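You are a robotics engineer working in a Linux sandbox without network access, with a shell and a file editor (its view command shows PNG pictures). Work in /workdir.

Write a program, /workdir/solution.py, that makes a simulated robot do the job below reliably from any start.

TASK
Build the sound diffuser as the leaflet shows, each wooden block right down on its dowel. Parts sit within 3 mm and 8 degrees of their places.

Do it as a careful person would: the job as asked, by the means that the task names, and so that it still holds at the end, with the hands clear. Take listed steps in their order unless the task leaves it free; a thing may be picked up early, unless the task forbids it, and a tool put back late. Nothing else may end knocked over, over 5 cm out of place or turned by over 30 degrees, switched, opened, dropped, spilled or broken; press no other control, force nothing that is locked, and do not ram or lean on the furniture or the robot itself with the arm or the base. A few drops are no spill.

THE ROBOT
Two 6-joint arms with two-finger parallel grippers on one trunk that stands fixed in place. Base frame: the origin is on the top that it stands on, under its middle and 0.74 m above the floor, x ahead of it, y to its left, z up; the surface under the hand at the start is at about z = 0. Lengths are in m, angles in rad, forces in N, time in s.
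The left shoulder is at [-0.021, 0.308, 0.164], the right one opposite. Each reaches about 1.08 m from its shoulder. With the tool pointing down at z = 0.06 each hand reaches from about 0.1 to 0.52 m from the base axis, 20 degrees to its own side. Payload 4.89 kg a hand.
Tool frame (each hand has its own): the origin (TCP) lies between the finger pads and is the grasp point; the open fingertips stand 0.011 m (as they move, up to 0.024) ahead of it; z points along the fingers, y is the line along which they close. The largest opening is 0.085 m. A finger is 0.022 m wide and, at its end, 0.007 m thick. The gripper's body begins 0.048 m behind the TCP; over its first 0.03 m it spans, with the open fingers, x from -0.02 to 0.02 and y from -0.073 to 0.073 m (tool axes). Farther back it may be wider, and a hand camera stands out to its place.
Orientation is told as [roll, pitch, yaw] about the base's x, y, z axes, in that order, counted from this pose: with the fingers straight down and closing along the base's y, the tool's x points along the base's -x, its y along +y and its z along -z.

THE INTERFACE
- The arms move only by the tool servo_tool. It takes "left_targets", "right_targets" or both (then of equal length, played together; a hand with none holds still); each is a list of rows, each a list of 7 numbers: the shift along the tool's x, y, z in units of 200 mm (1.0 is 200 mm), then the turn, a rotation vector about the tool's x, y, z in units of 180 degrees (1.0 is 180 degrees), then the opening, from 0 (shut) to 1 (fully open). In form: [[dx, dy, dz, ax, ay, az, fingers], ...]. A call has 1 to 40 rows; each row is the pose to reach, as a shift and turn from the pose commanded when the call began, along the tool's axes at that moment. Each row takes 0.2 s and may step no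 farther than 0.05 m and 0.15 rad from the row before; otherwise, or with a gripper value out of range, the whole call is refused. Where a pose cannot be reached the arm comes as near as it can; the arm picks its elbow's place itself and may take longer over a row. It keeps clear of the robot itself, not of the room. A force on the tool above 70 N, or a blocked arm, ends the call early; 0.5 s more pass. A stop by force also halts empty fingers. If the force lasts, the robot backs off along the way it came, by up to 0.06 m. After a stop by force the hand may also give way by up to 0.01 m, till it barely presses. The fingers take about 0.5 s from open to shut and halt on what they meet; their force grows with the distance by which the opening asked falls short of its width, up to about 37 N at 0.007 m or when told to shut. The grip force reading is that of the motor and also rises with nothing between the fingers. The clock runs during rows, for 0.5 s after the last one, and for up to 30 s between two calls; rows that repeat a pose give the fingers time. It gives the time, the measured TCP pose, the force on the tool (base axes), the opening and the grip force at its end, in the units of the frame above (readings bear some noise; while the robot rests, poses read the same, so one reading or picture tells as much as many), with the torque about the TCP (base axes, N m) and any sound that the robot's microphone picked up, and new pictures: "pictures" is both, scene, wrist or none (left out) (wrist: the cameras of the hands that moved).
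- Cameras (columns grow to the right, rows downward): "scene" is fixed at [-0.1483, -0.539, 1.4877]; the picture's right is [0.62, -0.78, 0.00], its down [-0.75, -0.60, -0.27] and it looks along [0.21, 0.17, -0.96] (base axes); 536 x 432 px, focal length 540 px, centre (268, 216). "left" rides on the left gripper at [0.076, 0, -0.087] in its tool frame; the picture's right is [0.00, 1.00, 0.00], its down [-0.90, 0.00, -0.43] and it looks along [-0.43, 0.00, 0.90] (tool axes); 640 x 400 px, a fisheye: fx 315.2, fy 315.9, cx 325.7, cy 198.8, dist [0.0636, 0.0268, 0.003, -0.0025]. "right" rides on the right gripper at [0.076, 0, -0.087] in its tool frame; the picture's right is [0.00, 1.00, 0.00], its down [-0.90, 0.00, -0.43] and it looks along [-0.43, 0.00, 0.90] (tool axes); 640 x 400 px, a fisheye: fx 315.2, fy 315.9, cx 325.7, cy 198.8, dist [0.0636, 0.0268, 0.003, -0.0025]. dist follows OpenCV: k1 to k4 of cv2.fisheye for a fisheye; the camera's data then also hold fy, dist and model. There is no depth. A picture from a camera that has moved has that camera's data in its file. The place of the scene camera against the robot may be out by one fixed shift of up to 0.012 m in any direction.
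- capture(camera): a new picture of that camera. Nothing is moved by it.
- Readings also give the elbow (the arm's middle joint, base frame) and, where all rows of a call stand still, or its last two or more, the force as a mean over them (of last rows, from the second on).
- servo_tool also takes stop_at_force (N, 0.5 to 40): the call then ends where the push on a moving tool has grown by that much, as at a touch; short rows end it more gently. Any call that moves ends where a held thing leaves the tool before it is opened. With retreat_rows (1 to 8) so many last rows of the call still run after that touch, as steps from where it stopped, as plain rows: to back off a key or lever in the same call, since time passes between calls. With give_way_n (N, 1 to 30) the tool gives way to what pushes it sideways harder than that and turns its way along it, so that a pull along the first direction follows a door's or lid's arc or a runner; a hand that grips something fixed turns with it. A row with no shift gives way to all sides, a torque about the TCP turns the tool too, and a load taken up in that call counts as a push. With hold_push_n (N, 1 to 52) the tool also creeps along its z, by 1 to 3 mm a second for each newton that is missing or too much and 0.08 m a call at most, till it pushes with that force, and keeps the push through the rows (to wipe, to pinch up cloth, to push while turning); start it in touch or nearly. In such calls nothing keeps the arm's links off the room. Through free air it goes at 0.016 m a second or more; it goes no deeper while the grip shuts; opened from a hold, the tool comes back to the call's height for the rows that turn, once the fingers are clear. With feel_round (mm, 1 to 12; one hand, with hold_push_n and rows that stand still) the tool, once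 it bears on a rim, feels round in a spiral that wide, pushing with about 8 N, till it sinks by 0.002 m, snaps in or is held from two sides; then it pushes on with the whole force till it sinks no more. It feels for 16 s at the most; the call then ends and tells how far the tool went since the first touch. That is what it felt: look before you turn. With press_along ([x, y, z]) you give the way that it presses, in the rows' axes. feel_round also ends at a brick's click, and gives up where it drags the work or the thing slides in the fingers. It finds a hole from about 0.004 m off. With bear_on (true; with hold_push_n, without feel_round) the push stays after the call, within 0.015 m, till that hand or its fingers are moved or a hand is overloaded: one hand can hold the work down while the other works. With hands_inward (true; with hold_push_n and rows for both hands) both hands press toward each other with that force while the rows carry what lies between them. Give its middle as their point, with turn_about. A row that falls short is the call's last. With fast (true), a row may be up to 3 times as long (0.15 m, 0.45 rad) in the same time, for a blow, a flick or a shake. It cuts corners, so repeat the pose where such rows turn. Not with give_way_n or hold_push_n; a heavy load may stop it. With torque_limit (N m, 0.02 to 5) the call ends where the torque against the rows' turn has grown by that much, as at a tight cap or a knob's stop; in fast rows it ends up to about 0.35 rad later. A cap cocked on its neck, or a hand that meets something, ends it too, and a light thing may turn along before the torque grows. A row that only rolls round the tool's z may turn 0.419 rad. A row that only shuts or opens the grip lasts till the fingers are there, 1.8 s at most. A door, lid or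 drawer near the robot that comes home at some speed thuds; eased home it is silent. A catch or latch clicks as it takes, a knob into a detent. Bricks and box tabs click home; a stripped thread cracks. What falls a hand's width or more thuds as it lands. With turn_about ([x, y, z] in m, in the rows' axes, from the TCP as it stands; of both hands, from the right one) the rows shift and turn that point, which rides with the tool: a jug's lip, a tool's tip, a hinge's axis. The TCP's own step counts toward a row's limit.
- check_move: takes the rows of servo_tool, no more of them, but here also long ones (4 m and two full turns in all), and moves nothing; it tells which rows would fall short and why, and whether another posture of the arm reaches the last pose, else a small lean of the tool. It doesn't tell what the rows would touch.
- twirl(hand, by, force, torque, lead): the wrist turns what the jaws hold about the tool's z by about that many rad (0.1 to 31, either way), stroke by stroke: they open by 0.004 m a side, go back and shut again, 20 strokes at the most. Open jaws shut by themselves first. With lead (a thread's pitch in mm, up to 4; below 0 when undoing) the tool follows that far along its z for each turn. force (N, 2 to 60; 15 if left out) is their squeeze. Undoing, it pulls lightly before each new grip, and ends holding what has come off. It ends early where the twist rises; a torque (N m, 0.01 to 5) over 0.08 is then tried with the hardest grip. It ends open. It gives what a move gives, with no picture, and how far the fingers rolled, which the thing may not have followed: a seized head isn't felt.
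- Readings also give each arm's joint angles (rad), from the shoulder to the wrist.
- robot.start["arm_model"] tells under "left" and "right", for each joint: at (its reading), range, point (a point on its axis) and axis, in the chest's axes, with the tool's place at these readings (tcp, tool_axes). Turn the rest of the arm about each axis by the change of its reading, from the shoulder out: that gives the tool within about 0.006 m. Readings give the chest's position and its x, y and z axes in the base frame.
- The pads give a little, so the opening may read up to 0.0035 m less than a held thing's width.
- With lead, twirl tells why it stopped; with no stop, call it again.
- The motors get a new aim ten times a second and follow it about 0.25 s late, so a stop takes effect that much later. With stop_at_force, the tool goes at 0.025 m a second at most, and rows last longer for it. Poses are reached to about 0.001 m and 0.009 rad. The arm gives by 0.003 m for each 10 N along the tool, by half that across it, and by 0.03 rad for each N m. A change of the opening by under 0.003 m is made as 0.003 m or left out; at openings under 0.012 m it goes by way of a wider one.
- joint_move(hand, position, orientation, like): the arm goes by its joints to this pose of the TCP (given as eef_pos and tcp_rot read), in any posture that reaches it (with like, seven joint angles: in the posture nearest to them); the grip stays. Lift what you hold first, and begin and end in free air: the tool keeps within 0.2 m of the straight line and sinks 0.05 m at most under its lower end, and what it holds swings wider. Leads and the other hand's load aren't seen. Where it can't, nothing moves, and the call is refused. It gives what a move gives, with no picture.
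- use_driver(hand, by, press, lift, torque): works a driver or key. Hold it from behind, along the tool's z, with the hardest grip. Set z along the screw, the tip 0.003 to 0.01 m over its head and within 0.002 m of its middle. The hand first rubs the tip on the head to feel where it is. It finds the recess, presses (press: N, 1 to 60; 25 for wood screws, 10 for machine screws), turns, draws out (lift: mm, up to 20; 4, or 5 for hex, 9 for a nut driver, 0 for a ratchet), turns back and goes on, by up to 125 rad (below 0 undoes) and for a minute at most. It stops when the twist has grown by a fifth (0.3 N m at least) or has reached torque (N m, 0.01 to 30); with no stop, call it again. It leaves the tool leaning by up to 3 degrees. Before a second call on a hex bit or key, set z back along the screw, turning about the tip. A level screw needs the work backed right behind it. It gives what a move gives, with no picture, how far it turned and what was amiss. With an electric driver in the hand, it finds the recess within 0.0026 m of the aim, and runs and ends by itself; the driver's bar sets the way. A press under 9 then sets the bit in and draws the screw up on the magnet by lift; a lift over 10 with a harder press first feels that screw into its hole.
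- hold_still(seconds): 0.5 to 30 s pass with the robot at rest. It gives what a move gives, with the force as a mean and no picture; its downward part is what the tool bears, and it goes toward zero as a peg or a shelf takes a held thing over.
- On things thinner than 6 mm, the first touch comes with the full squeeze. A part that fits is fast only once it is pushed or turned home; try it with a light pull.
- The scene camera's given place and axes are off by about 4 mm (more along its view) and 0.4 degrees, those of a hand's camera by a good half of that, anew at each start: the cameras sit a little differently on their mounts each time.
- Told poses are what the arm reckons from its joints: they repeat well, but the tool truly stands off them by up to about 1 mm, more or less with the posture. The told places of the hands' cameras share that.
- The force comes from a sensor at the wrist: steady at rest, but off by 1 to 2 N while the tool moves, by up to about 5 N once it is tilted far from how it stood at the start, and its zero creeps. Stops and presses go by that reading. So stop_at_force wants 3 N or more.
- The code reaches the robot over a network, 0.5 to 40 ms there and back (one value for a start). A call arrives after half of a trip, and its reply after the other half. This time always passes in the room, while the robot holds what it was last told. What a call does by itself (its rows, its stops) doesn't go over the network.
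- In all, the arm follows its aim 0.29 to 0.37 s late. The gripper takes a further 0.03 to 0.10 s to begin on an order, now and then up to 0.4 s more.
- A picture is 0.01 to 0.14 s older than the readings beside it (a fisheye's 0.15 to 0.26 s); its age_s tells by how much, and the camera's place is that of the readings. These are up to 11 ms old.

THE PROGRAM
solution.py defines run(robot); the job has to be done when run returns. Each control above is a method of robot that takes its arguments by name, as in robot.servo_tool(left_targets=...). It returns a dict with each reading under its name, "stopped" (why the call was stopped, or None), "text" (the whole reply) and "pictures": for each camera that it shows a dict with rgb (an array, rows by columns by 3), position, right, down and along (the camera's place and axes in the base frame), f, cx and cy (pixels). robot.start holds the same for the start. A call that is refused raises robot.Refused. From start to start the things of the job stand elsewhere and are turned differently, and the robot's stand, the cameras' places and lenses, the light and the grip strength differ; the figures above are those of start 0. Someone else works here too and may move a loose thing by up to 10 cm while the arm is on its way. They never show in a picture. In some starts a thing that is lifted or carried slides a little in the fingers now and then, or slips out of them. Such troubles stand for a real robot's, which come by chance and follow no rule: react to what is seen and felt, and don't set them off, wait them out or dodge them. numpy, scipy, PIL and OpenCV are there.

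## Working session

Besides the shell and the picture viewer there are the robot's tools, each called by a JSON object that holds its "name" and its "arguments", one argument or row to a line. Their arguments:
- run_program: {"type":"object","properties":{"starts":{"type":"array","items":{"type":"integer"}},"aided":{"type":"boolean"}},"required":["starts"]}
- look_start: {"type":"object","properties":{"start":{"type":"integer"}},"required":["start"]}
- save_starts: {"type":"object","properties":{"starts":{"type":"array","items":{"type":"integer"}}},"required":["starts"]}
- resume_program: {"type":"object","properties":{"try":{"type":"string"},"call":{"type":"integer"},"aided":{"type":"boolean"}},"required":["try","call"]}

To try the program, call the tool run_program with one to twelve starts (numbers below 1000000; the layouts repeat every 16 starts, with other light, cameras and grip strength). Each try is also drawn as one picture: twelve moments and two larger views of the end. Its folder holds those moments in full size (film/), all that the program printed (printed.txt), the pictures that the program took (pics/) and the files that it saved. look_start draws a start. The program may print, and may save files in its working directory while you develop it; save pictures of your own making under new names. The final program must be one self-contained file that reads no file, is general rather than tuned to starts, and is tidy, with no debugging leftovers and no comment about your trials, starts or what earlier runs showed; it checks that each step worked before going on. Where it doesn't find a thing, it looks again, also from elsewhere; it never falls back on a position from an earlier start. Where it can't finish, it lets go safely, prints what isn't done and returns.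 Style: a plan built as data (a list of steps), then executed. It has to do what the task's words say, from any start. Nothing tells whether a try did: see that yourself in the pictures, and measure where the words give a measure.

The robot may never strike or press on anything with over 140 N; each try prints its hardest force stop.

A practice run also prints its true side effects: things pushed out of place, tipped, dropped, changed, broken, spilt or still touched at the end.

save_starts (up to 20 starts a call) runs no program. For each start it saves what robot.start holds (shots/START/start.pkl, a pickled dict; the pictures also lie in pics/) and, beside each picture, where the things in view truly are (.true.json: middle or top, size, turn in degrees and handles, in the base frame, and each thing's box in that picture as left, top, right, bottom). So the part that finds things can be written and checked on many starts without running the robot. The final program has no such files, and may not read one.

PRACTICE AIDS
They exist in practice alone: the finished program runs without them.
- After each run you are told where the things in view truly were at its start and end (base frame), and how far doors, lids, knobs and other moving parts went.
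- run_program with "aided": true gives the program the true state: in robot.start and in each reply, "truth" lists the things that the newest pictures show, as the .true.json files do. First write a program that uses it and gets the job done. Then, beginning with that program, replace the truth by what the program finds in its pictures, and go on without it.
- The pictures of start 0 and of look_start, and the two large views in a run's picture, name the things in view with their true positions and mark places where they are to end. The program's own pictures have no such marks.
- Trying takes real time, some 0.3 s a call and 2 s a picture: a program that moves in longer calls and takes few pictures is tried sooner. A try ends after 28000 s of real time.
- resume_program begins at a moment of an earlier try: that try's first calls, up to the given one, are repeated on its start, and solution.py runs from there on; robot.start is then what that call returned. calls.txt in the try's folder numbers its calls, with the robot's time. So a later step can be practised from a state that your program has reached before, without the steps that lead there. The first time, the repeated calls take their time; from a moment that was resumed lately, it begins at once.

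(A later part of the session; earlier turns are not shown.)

View /workdir/v/scenes0.png

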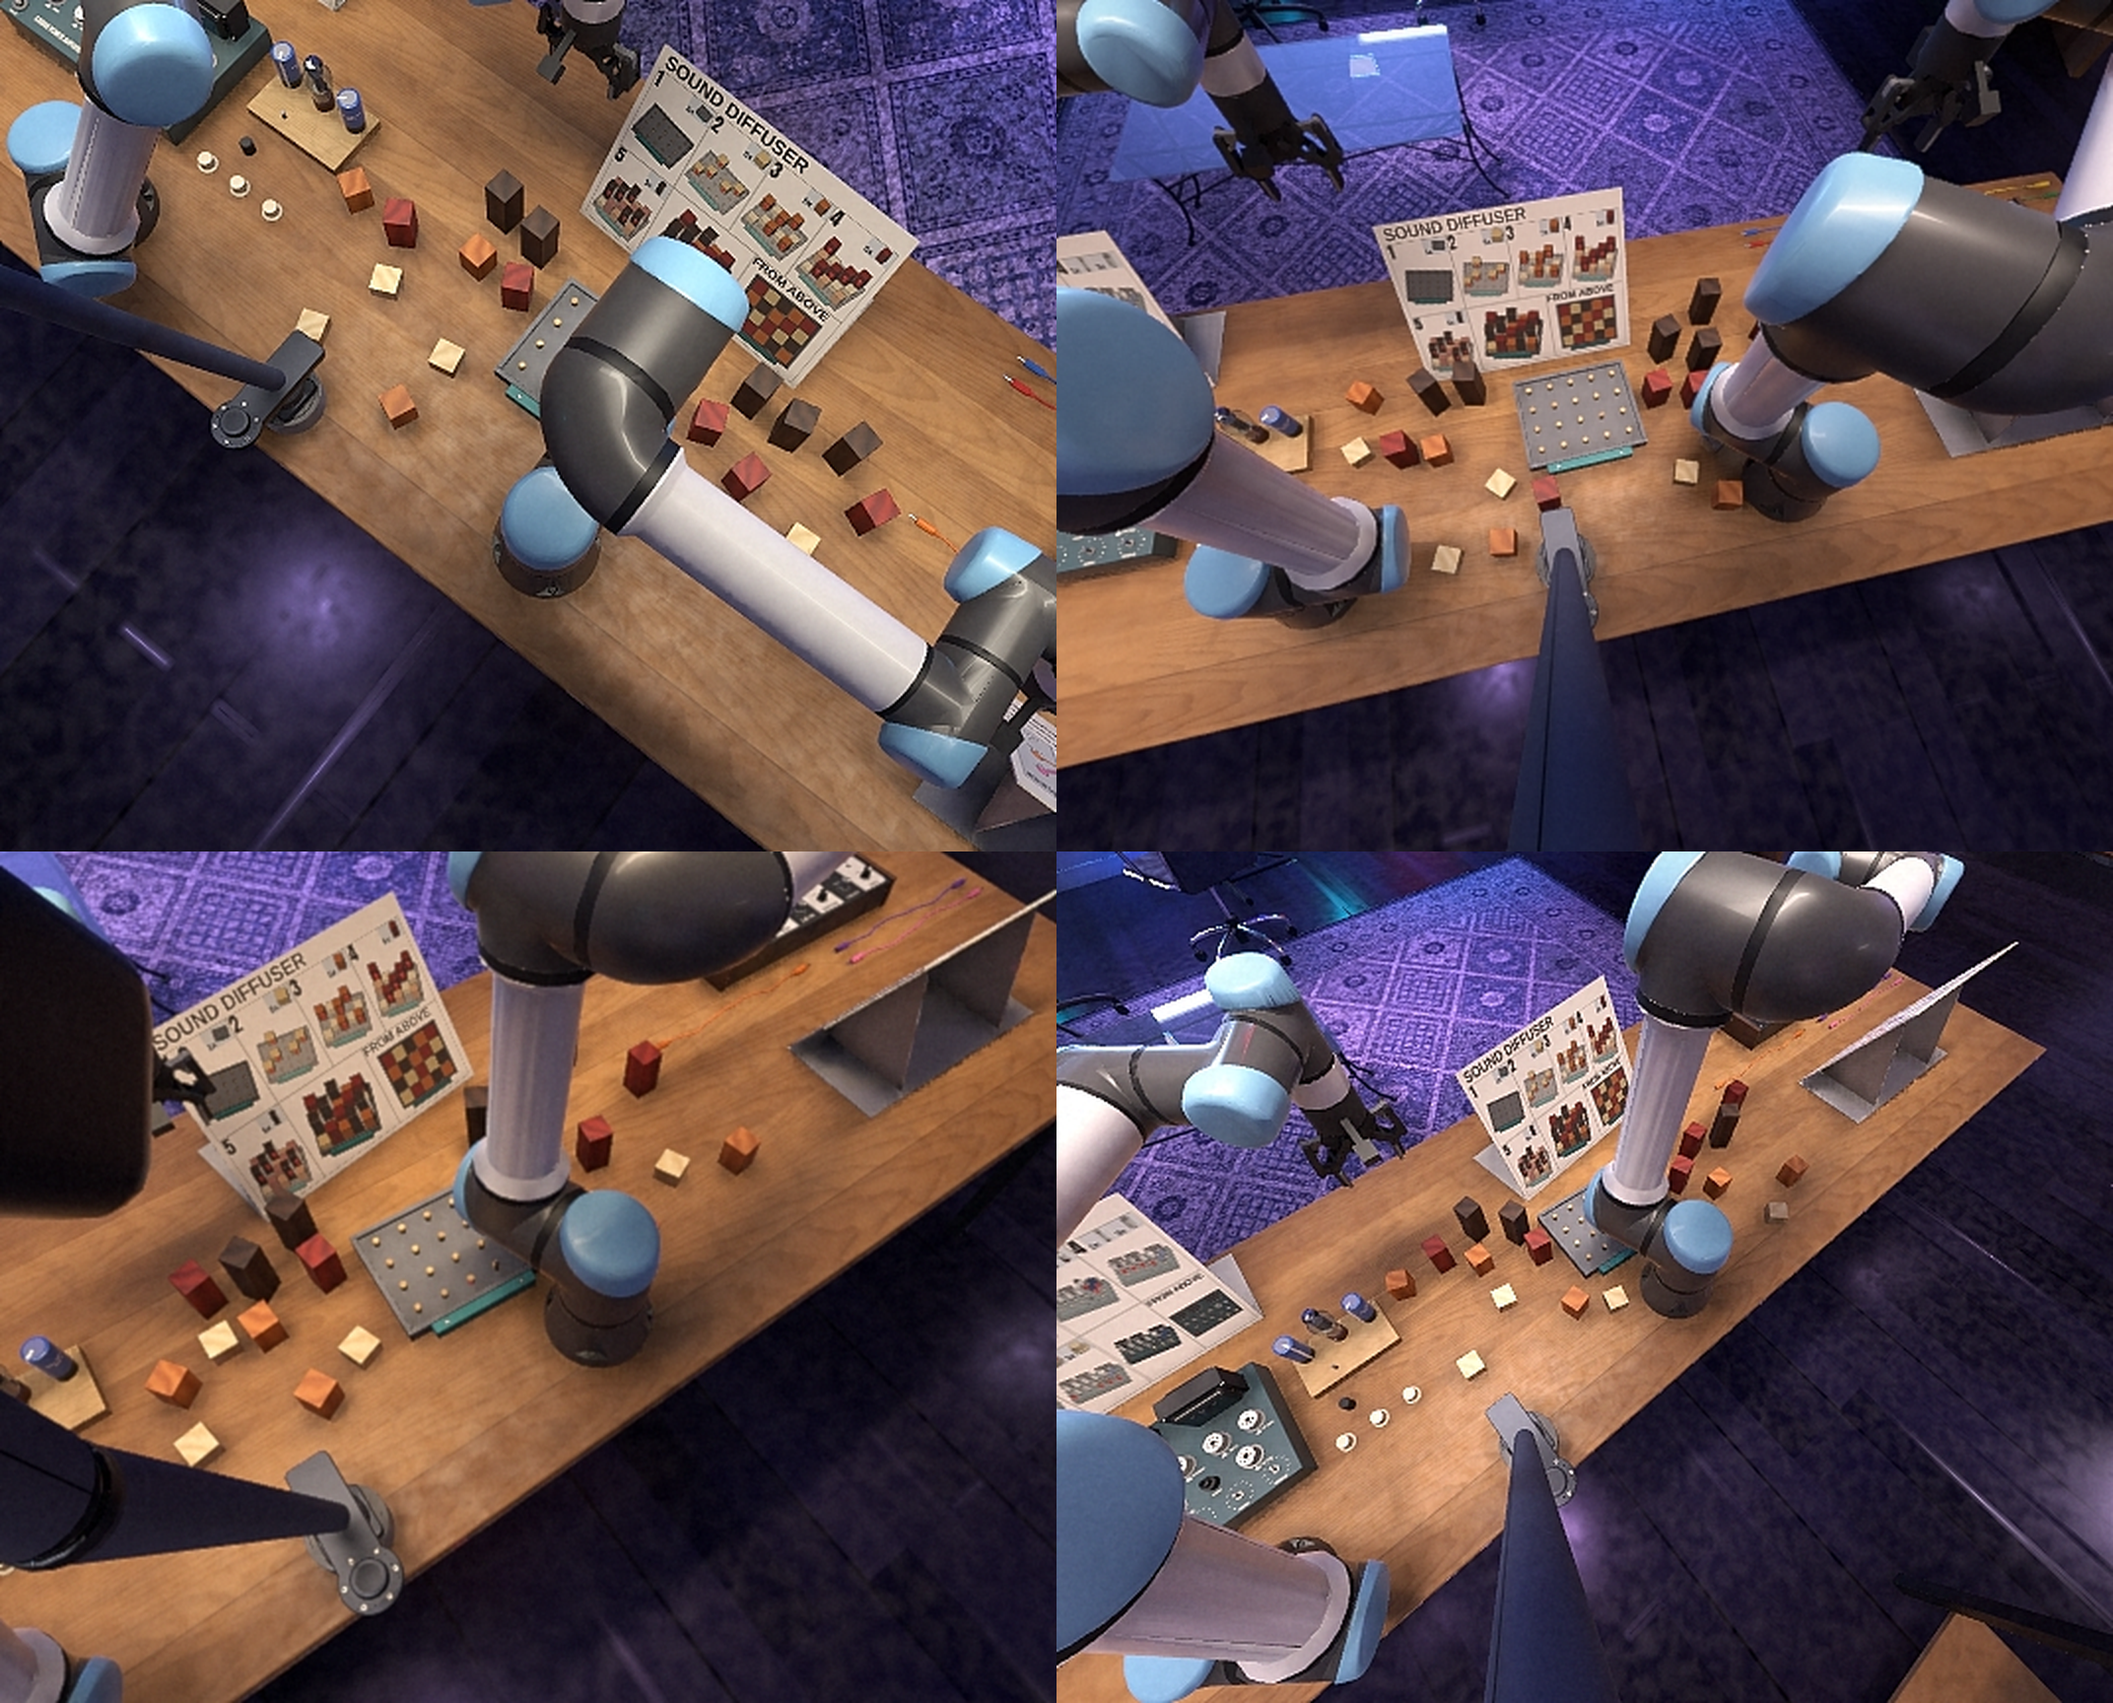

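View /workdir/v/scenes1.png

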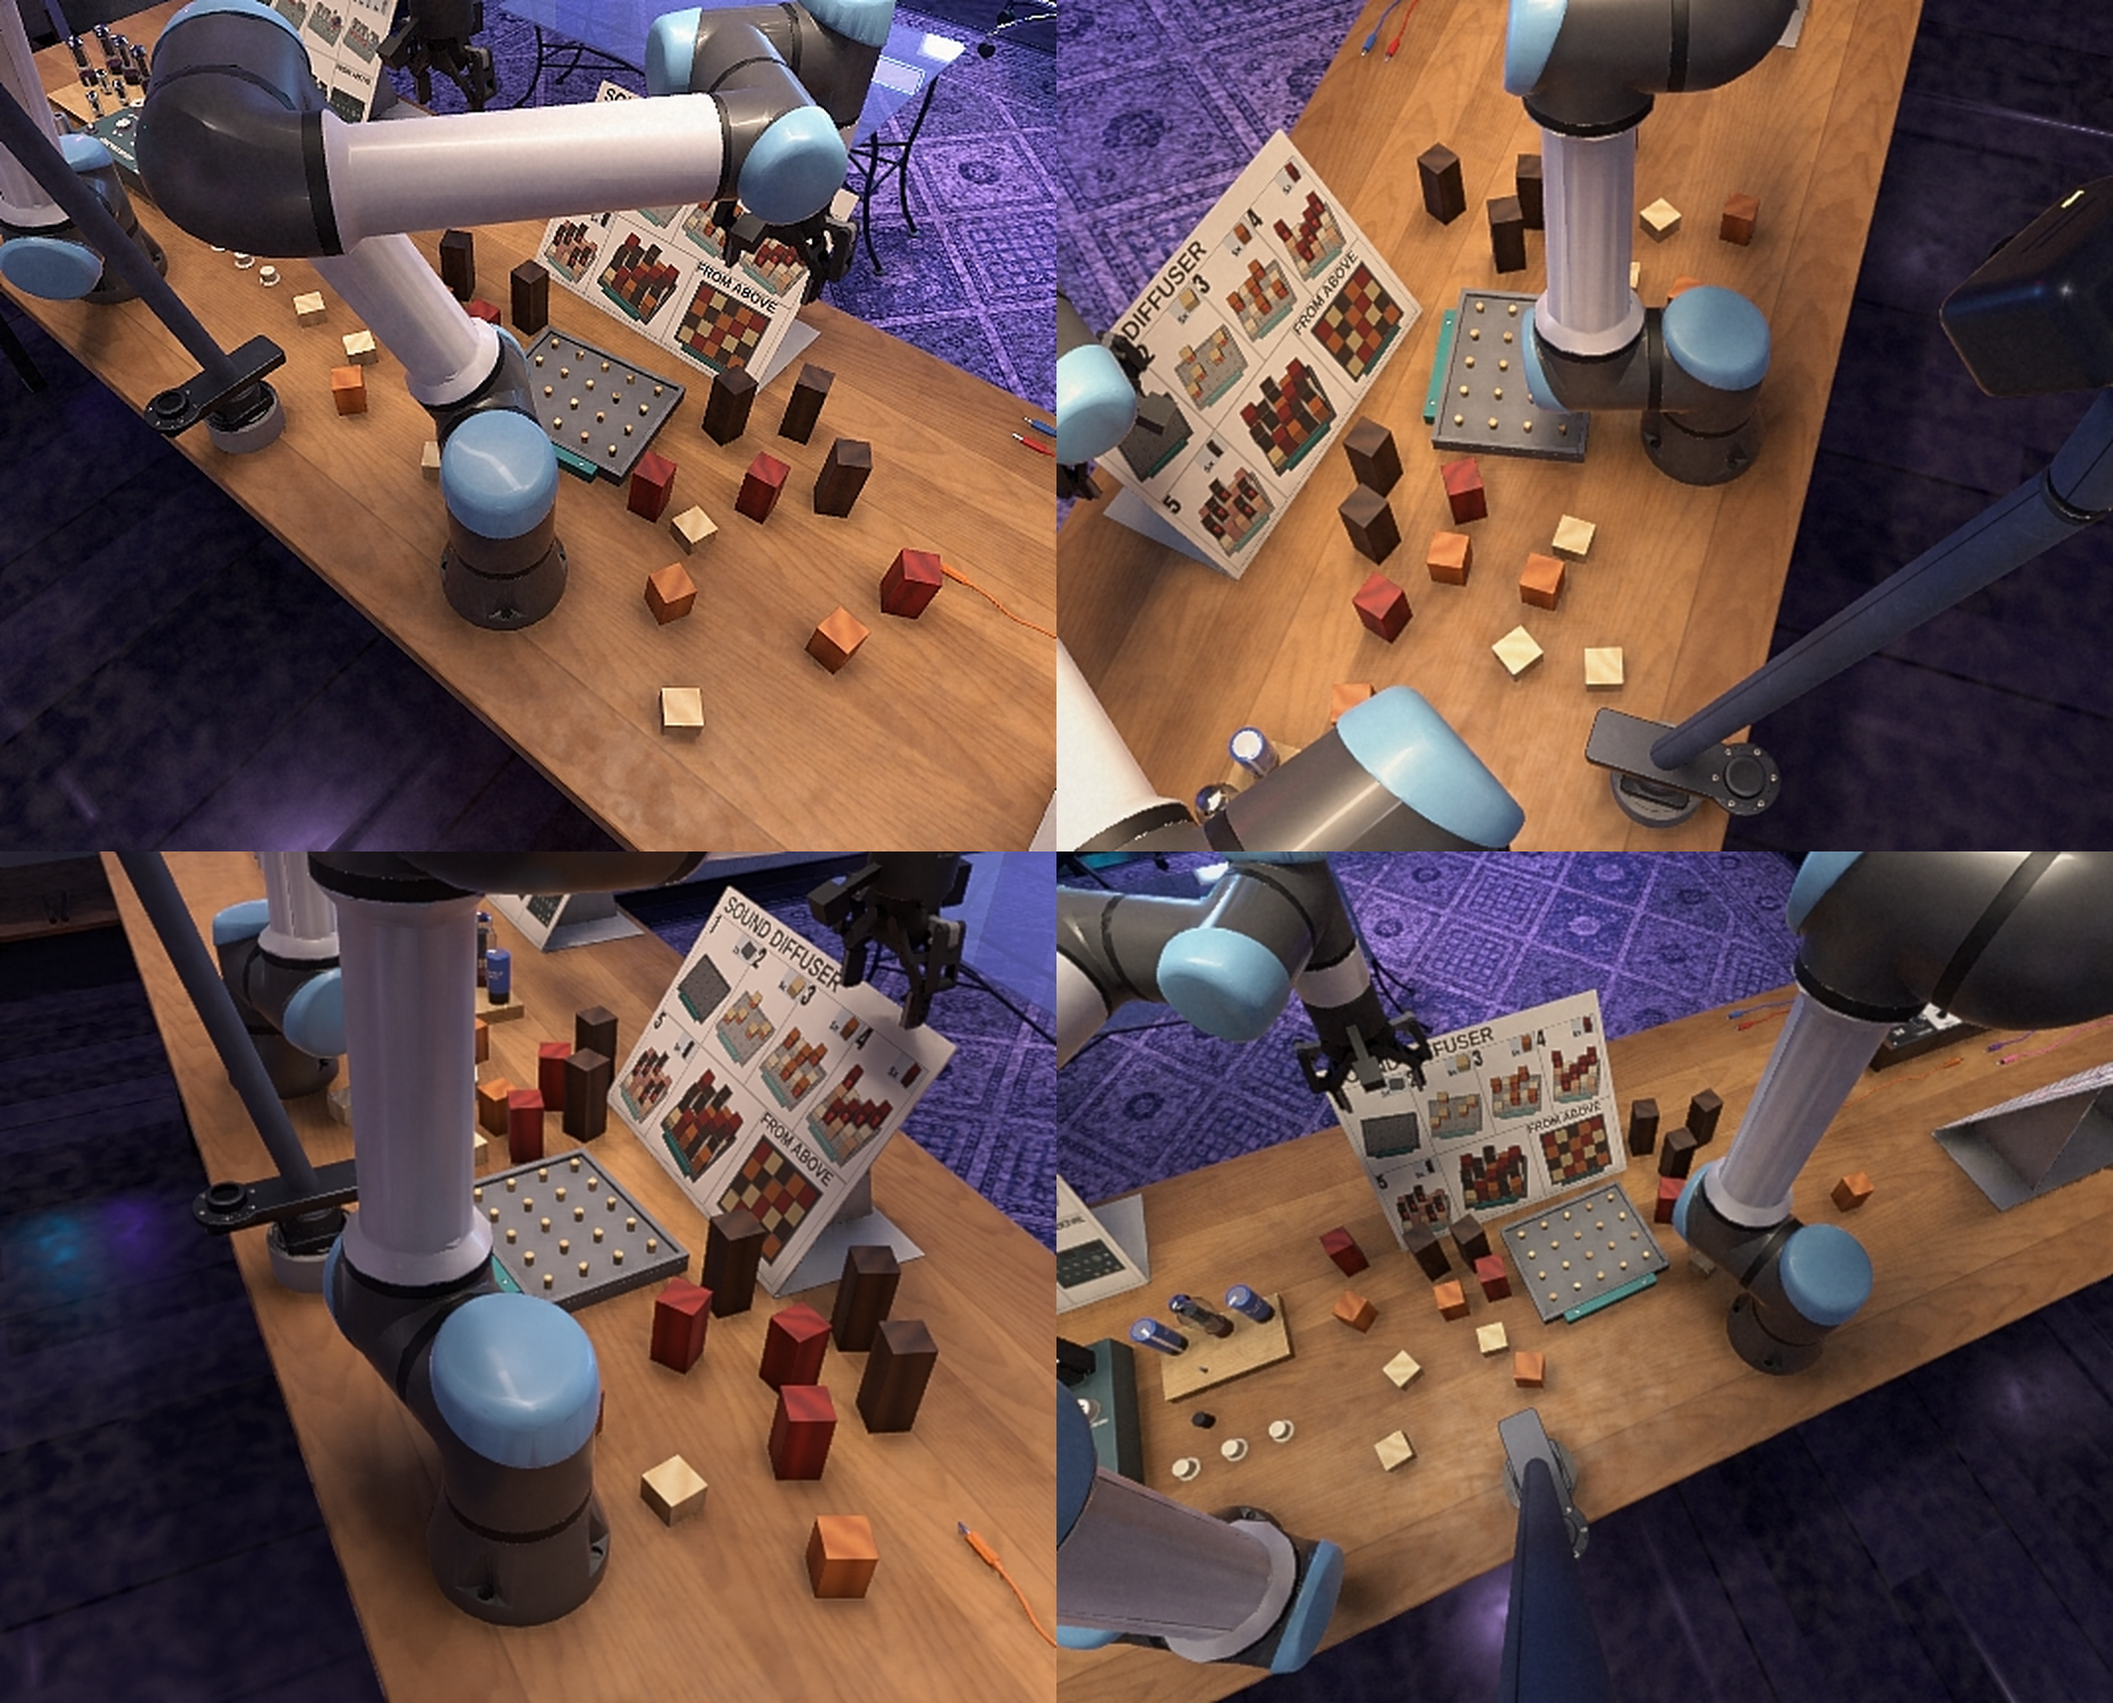

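View /workdir/v/scenes2.png

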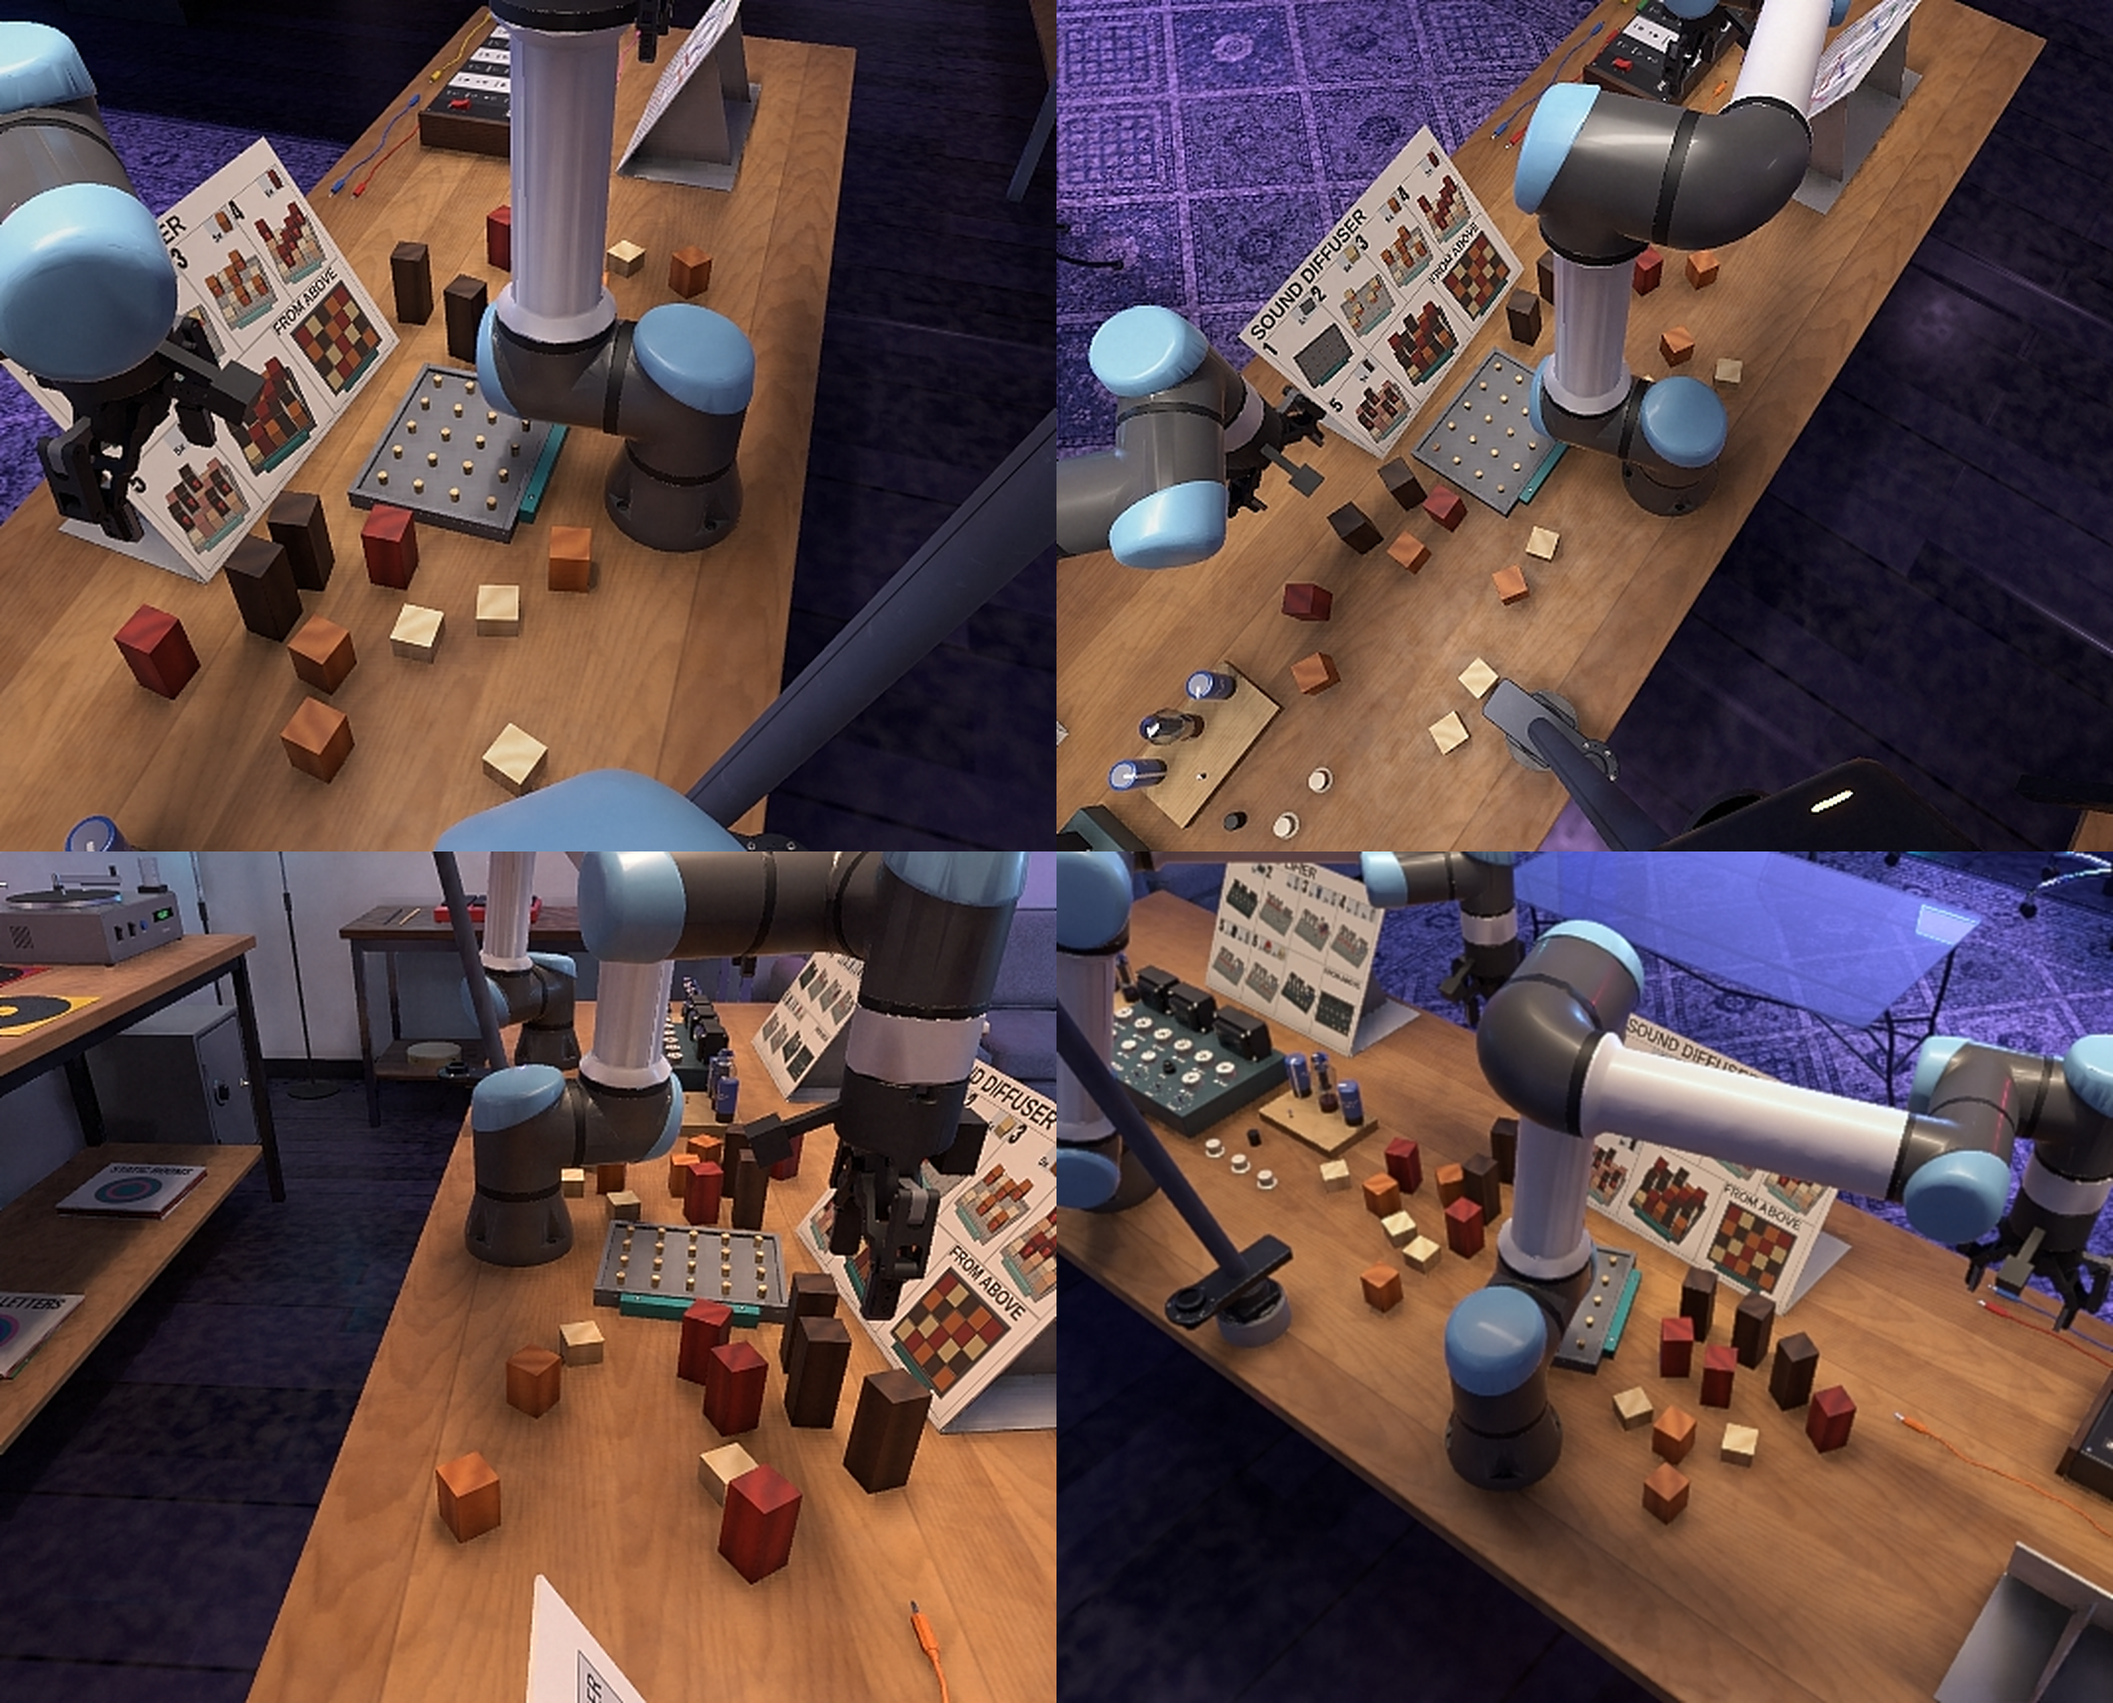

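View /workdir/v/scenes3.png

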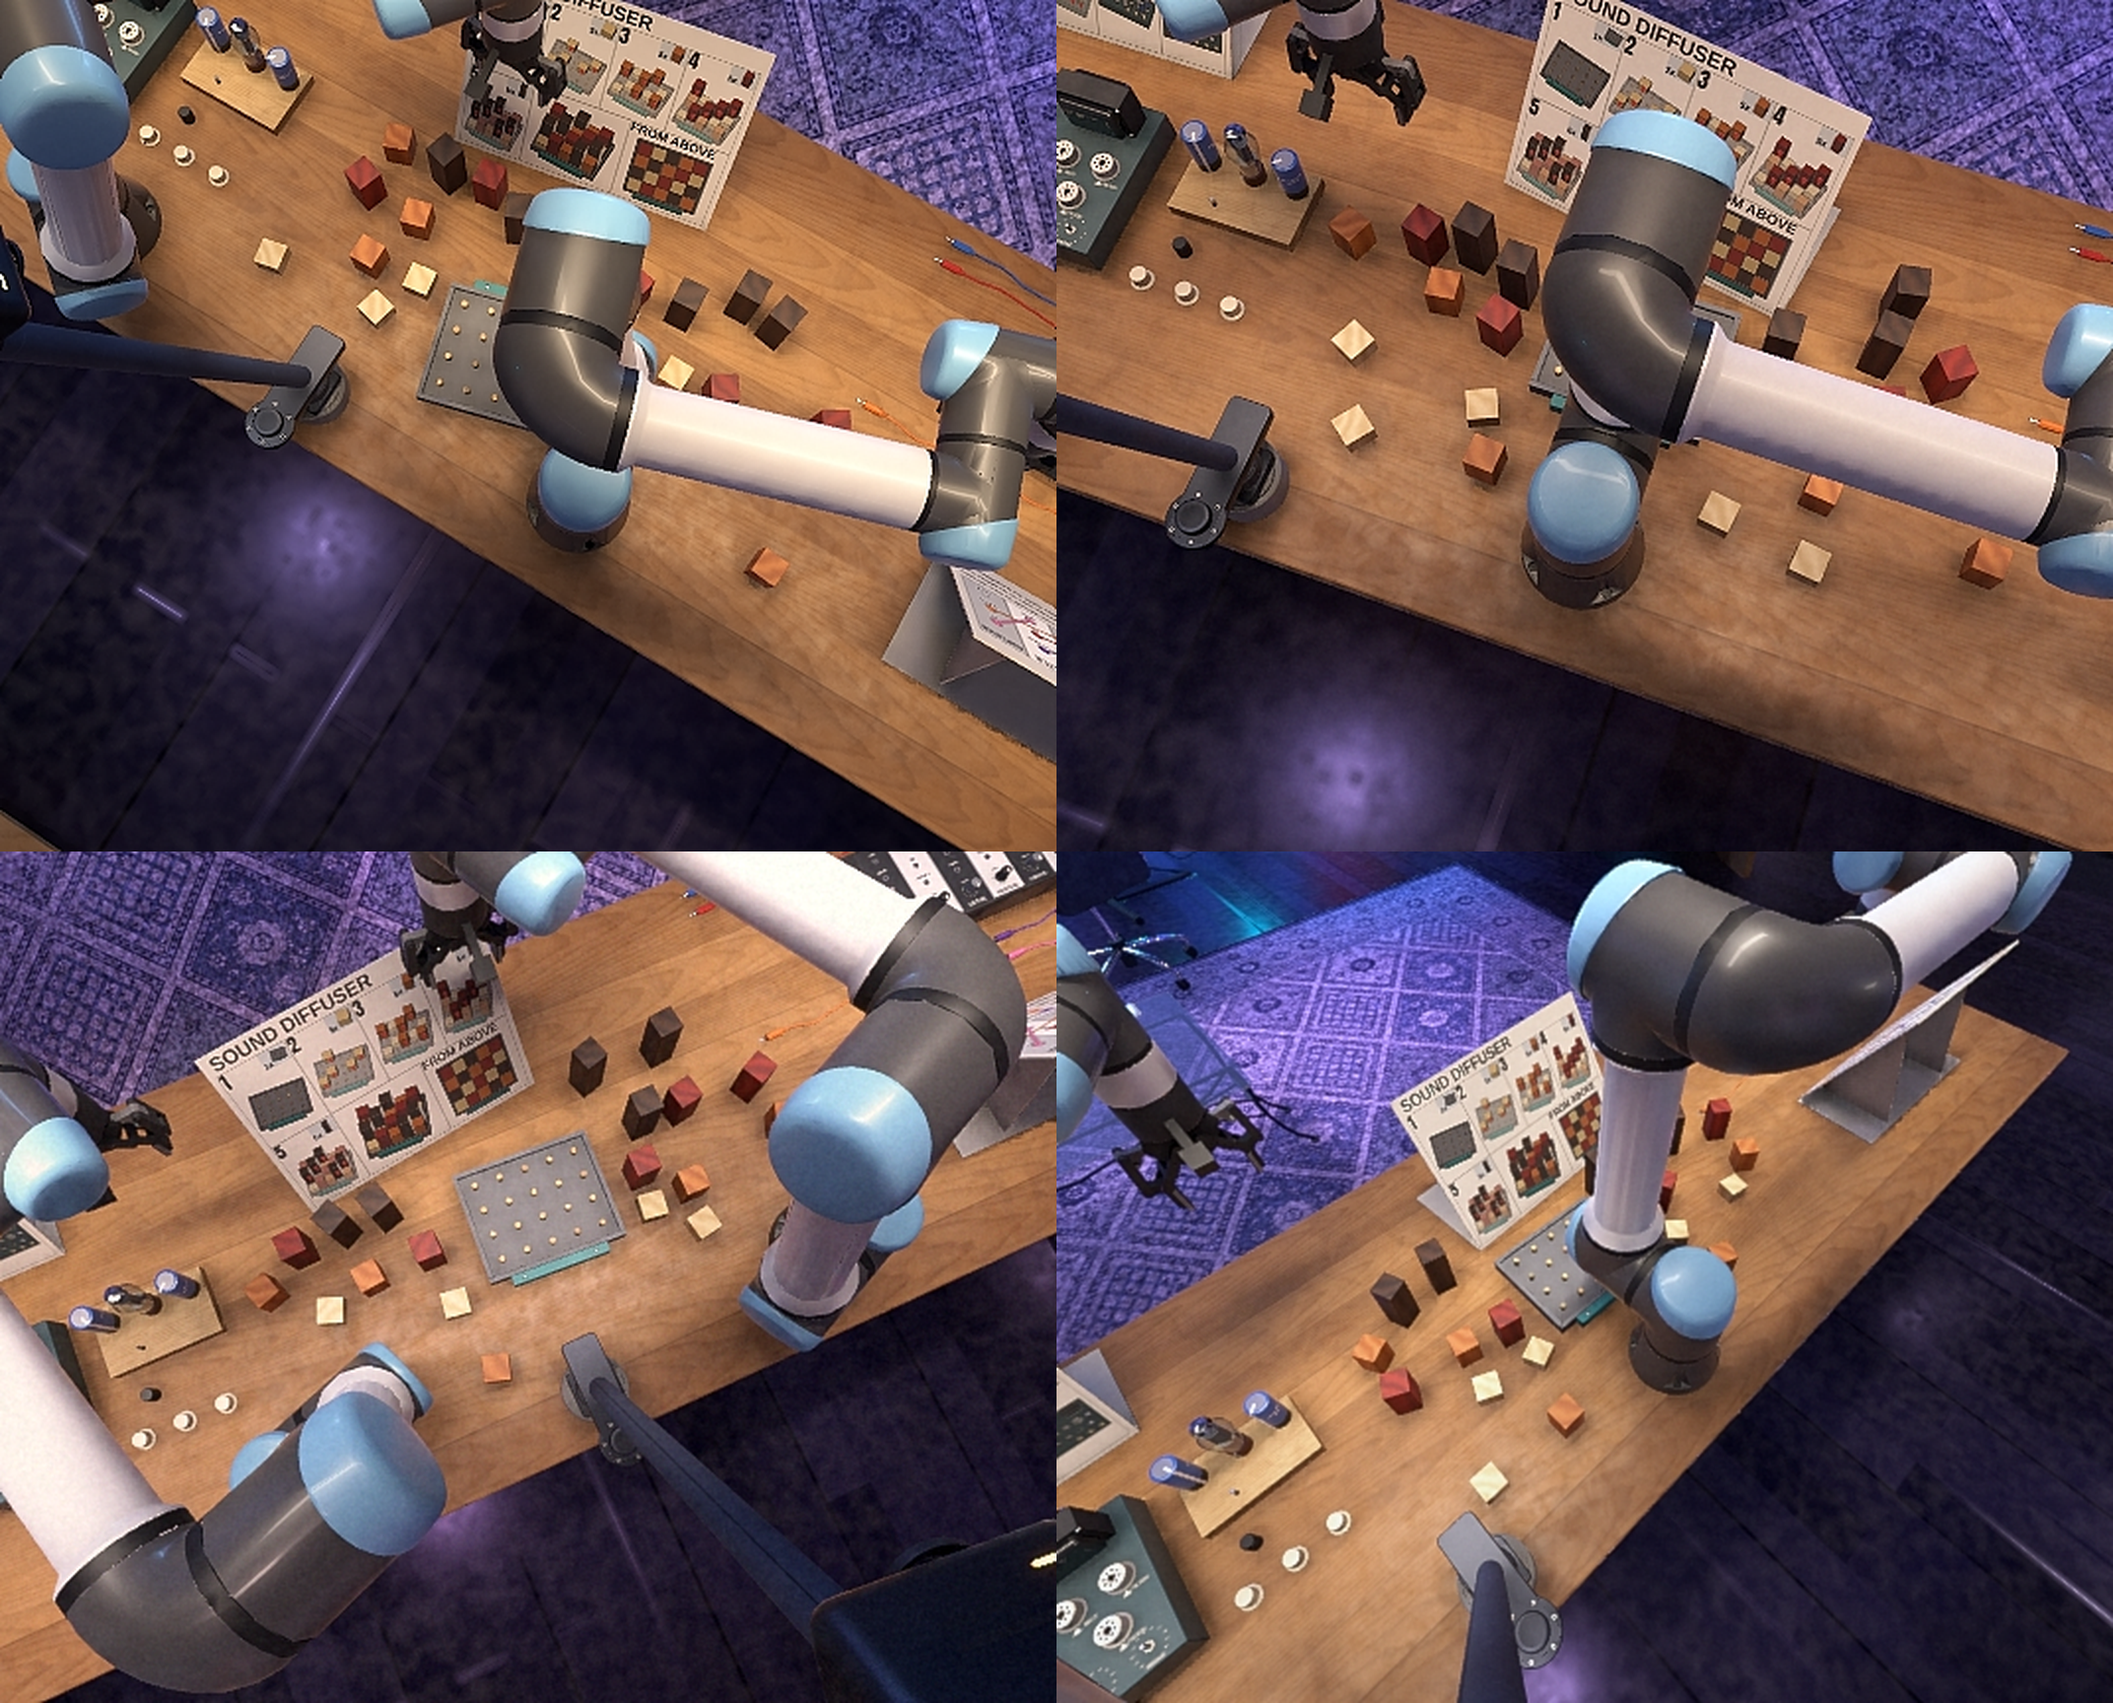

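```bash
cd /workdir; python3 -c "
import json,pickle,numpy as np
np.set_printoptions(precision=3,suppress=True)
for s in range(16):
    d=pickle.load(open(f'shots/{s}/start.pkl','rb'))
    T={}
    for c in ['scene','left','right']:
        for t in json.load(open(f'shots/{s}/pics/000_{c}.true.json'))['things']:
            T[(t['name'],tuple(t['centre']))]=t
    b=[t for t in T.values() if t['name']=='dowel board']
    print(s,len(T),[(t['centre'],t['yaw']) for t in b], d['left_eef_pos'],d['left_tcp_rot'],d['right_eef_pos'],d['right_tcp_rot'], d['chest position'], d['arm_model']['left']['point'][0], d['arm_model']['right']['point'][0], d['scene']['position'], d['left']['f'],d['left']['rgb'].shape, set(t['name'] for t in T.values()))
"
```

```text
Traceback (most recent call last):
  File "<string>", line 11, in <module>
    print(s,len(T),[(t['centre'],t['yaw']) for t in b], d['left_eef_pos'],d['left_tcp_rot'],d['right_eef_pos'],d['right_tcp_rot'], d['chest position'], d['arm_model']['left']['point'][0], d['arm_model']['right']['point'][0], d['scene']['position'], d['left']['f'],d['left']['rgb'].shape, set(t['name'] for t in T.values()))
                                                                                                                                                                                                                                 ~^^^^^^^^^
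KeyError: 'scene'
```

```bash
cd /workdir; python3 -c "
import json,pickle,numpy as np
np.set_printoptions(precision=3,suppress=True)
for s in range(16):
    d=pickle.load(open(f'shots/{s}/start.pkl','rb'))
    T={}
    for c in ['scene','left','right']:
        for t in json.load(open(f'shots/{s}/pics/000_{c}.true.json'))['things']:
            T[(t['name'],tuple(t['centre']))]=t
    b=[t for t in T.values() if t['name']=='dowel board']
    p=d['pictures']
    print(s,len(T),[(t['centre'],t['yaw']) for t in b], d['left_eef_pos'],d['left_tcp_rot'],d['right_eef_pos'],d['right_tcp_rot'], d['chest position'], d['arm_model']['left']['point'][0], d['arm_model']['right']['point'][0])
    print('    ', d['left_joint angles'], d['right_joint angles'], p['scene']['position'],p['scene']['f'], p['left']['f'],p['left']['rgb'].shape,p['left'].get('model'),p['right']['f'],p['left']['position']-d['left_eef_pos'],p['left']['along'], p['left']['dist'])
print(set(t['name'] for t in T.values()))
"
```

```text
0 16 [([0.297, -0.32, 0.016], -90.0)] [0.5518, -0.102, 0.2618] [0.0, 0.0, 0.0] [0.2069, -0.9189, 0.3082] [0.0, 0.0, 0.0] [-0.0, 0.0, 0.1641] [0.06, 0.42, 0.0] [0.06, -0.42, 0.0]
     [0.627, 0.525, 0.0, 1.115, 1.642, 1.571, 0.627] [-1.545, 0.03, 0.0, 1.641, 1.67, 1.571, -1.545] [-0.148 -0.539  1.488] 540.3 315.2 (400, 640, 3) fisheye 315.2 [-0.075 -0.     0.086] [ 0.431 -0.    -0.902] [ 0.064  0.027  0.003 -0.003]
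1 16 [([0.265, -0.077, 0.016], -88.0)] [0.5772, 0.2734, 0.334] [0.0, 0.0, 0.0] [0.4364, -0.5869, 0.371] [0.002, 0.0, -0.002] [0.0002, 0.0001, 0.1641] [0.06, 0.42, 0.0] [0.06, -0.42, 0.0]
     [0.024, 0.068, 0.0, 1.534, 1.602, 1.571, 0.024] [-0.75, -0.239, 0.0, 1.717, 1.477, 1.569, -0.749] [-0.098 -0.013  0.828] 229.0 315.2 (400, 640, 3) fisheye 315.2 [-0.076  0.     0.086] [ 0.432  0.    -0.902] [ 0.064  0.027  0.003 -0.003]
2 16 [([0.256, -0.305, 0.016], -93.0)] [0.4711, -0.0602, 0.2456] [0.0, 0.0, 0.0] [0.351, -0.8918, 0.2775] [0.0, -0.002, 0.002] [-0.0001, -0.0001, 0.1642] [0.06, 0.42, 0.0] [0.06, -0.42, 0.0]
     [0.649, 0.319, 0.0, 1.456, 1.775, 1.571, 0.649] [-1.264, 0.12, 0.0, 1.62, 1.74, 1.569, -1.265] [-0.266 -0.066  0.974] 385.4 315.2 (400, 640, 3) fisheye 315.2 [-0.076  0.     0.086] [ 0.43   0.    -0.903] [ 0.064  0.027  0.003 -0.003]
3 16 [([0.268, -0.4, 0.016], -93.0)] [0.4702, -0.0623, 0.2724] [0.0, 0.0, 0.0] [0.3416, -0.9305, 0.2719] [0.0, 0.0, 0.0] [-0.0001, -0.0, 0.1639] [0.06, 0.42, 0.0] [0.06, -0.42, 0.0]
     [0.653, 0.312, 0.0, 1.396, 1.709, 1.571, 0.653] [-1.299, 0.192, 0.0, 1.552, 1.744, 1.571, -1.299] [-0.108 -0.042  0.83 ] 216.5 315.2 (400, 640, 3) fisheye 315.2 [-0.076  0.     0.087] [ 0.43  -0.001 -0.903] [ 0.064  0.027  0.003 -0.003]
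4 16 [([0.32, -0.325, 0.016], -82.0)] [0.3864, -0.0403, 0.3222] [-0.002, -0.002, -0.002] [0.3868, -0.5145, 0.3057] [-0.002, 0.0, 0.0] [-0.0, -0.0001, 0.1641] [0.06, 0.42, 0.0] [0.06, -0.42, 0.0]
     [0.714, 0.133, 0.0, 1.492, 1.627, 1.571, 0.714] [-0.686, -0.436, 0.0, 2.011, 1.576, 1.573, -0.686] [-0.3   -0.779  0.883] 423.6 315.2 (400, 640, 3) fisheye 315.2 [-0.076  0.     0.086] [ 0.43  -0.003 -0.903] [ 0.064  0.027  0.003 -0.003]
5 16 [([0.305, -0.428, 0.016], 101.0)] [0.5568, -0.0707, 0.3066] [0.0, 0.0, -0.002] [0.3498, -0.8957, 0.2682] [0.0, 0.002, 0.0] [0.0, 0.0001, 0.1638] [0.06, 0.42, 0.0] [0.06, -0.42, 0.0]
     [0.586, 0.471, 0.0, 1.084, 1.555, 1.571, 0.585] [-1.265, 0.133, 0.0, 1.63, 1.763, 1.571, -1.265] [-0.019  0.296  1.255] 593.5 315.2 (400, 640, 3) fisheye 315.2 [-0.076  0.     0.087] [ 0.429 -0.002 -0.903] [ 0.064  0.027  0.003 -0.003]
6 16 [([0.254, -0.063, 0.016], -86.0)] [0.5812, 0.4055, 0.2678] [0.0, 0.0, 0.0] [0.5313, -0.18, 0.2939] [0.0, -0.002, 0.0] [-0.0, 0.0, 0.1638] [0.06, 0.42, 0.0] [0.06, -0.42, 0.0]
     [-0.232, 0.047, 0.0, 1.726, 1.773, 1.571, -0.232] [0.215, 0.054, 0.0, 1.651, 1.705, 1.571, 0.215] [-0.133 -0.892  0.755] 538.6 315.2 (400, 640, 3) fisheye 315.2 [-0.075  0.     0.087] [ 0.429  0.001 -0.903] [ 0.064  0.027  0.003 -0.003]
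7 16 [([0.3, -0.198, 0.016], -87.0)] [0.4749, 0.0075, 0.2974] [0.0, 0.0, -0.002] [0.3804, -0.8721, 0.2951] [0.0, 0.0, 0.0] [0.0, -0.0001, 0.164] [0.06, 0.42, 0.0] [0.06, -0.42, 0.0]
     [0.552, 0.188, 0.0, 1.489, 1.677, 1.571, 0.55] [-1.197, 0.115, 0.0, 1.581, 1.696, 1.573, -1.197] [-0.099 -0.027  0.831] 277.9 315.2 (400, 640, 3) fisheye 315.2 [-0.076  0.     0.087] [ 0.43  -0.    -0.903] [ 0.064  0.027  0.003 -0.003]
8 16 [([0.297, -0.42, 0.016], -90.0)] [0.3831, -0.0663, 0.302] [-0.002, 0.0, 0.002] [0.2073, -0.9162, 0.3054] [-0.002, 0.004, 0.002] [0.0001, -0.0, 0.1641] [0.06, 0.42, 0.0] [0.06, -0.42, 0.0]
     [0.752, 0.183, 0.0, 1.484, 1.669, 1.569, 0.754] [-1.543, 0.023, 0.0, 1.655, 1.679, 1.574, -1.545] [0.018 0.266 0.772] 466.4 315.2 (400, 640, 3) fisheye 315.2 [-0.076 -0.     0.087] [ 0.43   0.    -0.903] [ 0.064  0.027  0.003 -0.003]
9 16 [([0.312, -0.323, 0.016], -88.0)] [0.3832, -0.0634, 0.3224] [0.0, 0.0, 0.0] [0.3504, -0.8932, 0.2706] [0.0, 0.0, 0.0] [0.0002, 0.0, 0.164] [0.06, 0.42, 0.0] [0.06, -0.42, 0.0]
     [0.749, 0.175, 0.0, 1.442, 1.618, 1.571, 0.749] [-1.264, 0.127, 0.0, 1.632, 1.758, 1.571, -1.264] [-0.051 -0.042  1.106] 371.2 315.2 (400, 640, 3) fisheye 315.2 [-0.076 -0.     0.086] [ 0.432 -0.002 -0.902] [ 0.064  0.027  0.003 -0.003]
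10 16 [([0.286, -0.512, 0.016], -7.0)] [0.3856, -0.0503, 0.3003] [0.0, 0.0, 0.0] [0.3498, -0.8992, 0.2423] [0.0, 0.0, 0.0] [-0.0001, 0.0001, 0.164] [0.06, 0.42, 0.0] [0.06, -0.42, 0.0]
     [0.728, 0.155, 0.0, 1.52, 1.677, 1.571, 0.73] [-1.269, 0.154, 0.0, 1.676, 1.829, 1.571, -1.269] [ 0.142 -1.447  0.562] 427.0 315.2 (400, 640, 3) fisheye 315.2 [-0.076  0.001  0.086] [ 0.429  0.001 -0.903] [ 0.064  0.027  0.003 -0.003]
11 16 [([0.294, -0.325, 0.016], 22.0)] [0.4702, -0.0685, 0.2788] [-0.002, -0.002, 0.0] [0.3503, -0.8946, 0.3365] [0.0, 0.0, 0.0] [-0.0, 0.0, 0.164] [0.06, 0.42, 0.0] [0.06, -0.42, 0.0]
     [0.66, 0.321, 0.0, 1.37, 1.691, 1.571, 0.661] [-1.265, 0.113, 0.0, 1.478, 1.592, 1.571, -1.265] [-0.524 -1.021  1.156] 550.0 315.2 (400, 640, 3) fisheye 315.2 [-0.076 -0.     0.087] [ 0.431  0.001 -0.902] [ 0.064  0.027  0.003 -0.003]
12 16 [([0.195, -0.218, 0.016], 105.0)] [0.4702, -0.066, 0.2494] [0.0, 0.0, 0.0] [0.3188, -0.7924, 0.3406] [0.0, -0.002, -0.003] [0.0001, 0.0, 0.1638] [0.06, 0.42, 0.0] [0.06, -0.42, 0.0]
     [0.658, 0.328, 0.0, 1.435, 1.763, 1.571, 0.658] [-1.265, -0.14, 0.0, 1.716, 1.578, 1.569, -1.262] [-0.123 -0.453  1.48 ] 511.8 315.2 (400, 640, 3) fisheye 315.2 [-0.075 -0.001  0.087] [ 0.431 -0.    -0.902] [ 0.064  0.027  0.003 -0.003]
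13 16 [([0.318, -0.399, 0.016], -90.0)] [0.3852, -0.0486, 0.3051] [0.0, 0.0, 0.0] [0.2074, -0.9176, 0.3237] [0.0, 0.002, 0.0] [0.0002, 0.0001, 0.1639] [0.06, 0.42, 0.0] [0.06, -0.42, 0.0]
     [0.726, 0.152, 0.0, 1.515, 1.667, 1.571, 0.726] [-1.543, 0.024, 0.0, 1.606, 1.63, 1.573, -1.543] [-0.272 -0.531  1.402] 593.5 315.2 (400, 640, 3) fisheye 315.2 [-0.075  0.     0.086] [ 0.43  -0.    -0.903] [ 0.064  0.027  0.003 -0.003]
14 16 [([0.288, -0.041, 0.016], -94.0)] [0.4705, 0.4167, 0.311] [-0.002, 0.0, -0.001] [0.5584, -0.0523, 0.2819] [0.002, 0.0, 0.0] [-0.0001, 0.0001, 0.1639] [0.06, 0.42, 0.0] [0.06, -0.42, 0.0]
     [-0.326, -0.246, 0.0, 1.876, 1.63, 1.569, -0.326] [0.417, 0.276, 0.0, 1.421, 1.698, 1.571, 0.417] [0.018 0.095 1.116] 359.4 315.2 (400, 640, 3) fisheye 315.2 [-0.075 -0.     0.085] [ 0.43   0.001 -0.903] [ 0.064  0.027  0.003 -0.003]
15 16 [([0.297, -0.42, 0.016], -90.0)] [0.56, -0.0386, 0.3103] [0.0, 0.0, 0.0] [0.2063, -0.9256, 0.3344] [0.0, 0.0, 0.0] [0.0002, -0.0, 0.1641] [0.06, 0.42, 0.0] [0.06, -0.42, 0.0]
     [0.545, 0.419, 0.0, 1.152, 1.571, 1.571, 0.543] [-1.546, 0.04, 0.0, 1.562, 1.602, 1.571, -1.546] [-0.105 -0.052  0.839] 270.3 315.2 (400, 640, 3) fisheye 315.2 [-0.076  0.001  0.086] [ 0.431  0.001 -0.902] [ 0.064  0.027  0.003 -0.003]
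{'walnut block', 'maple block', 'padauk block', 'dowel board', 'cherry block'}
```

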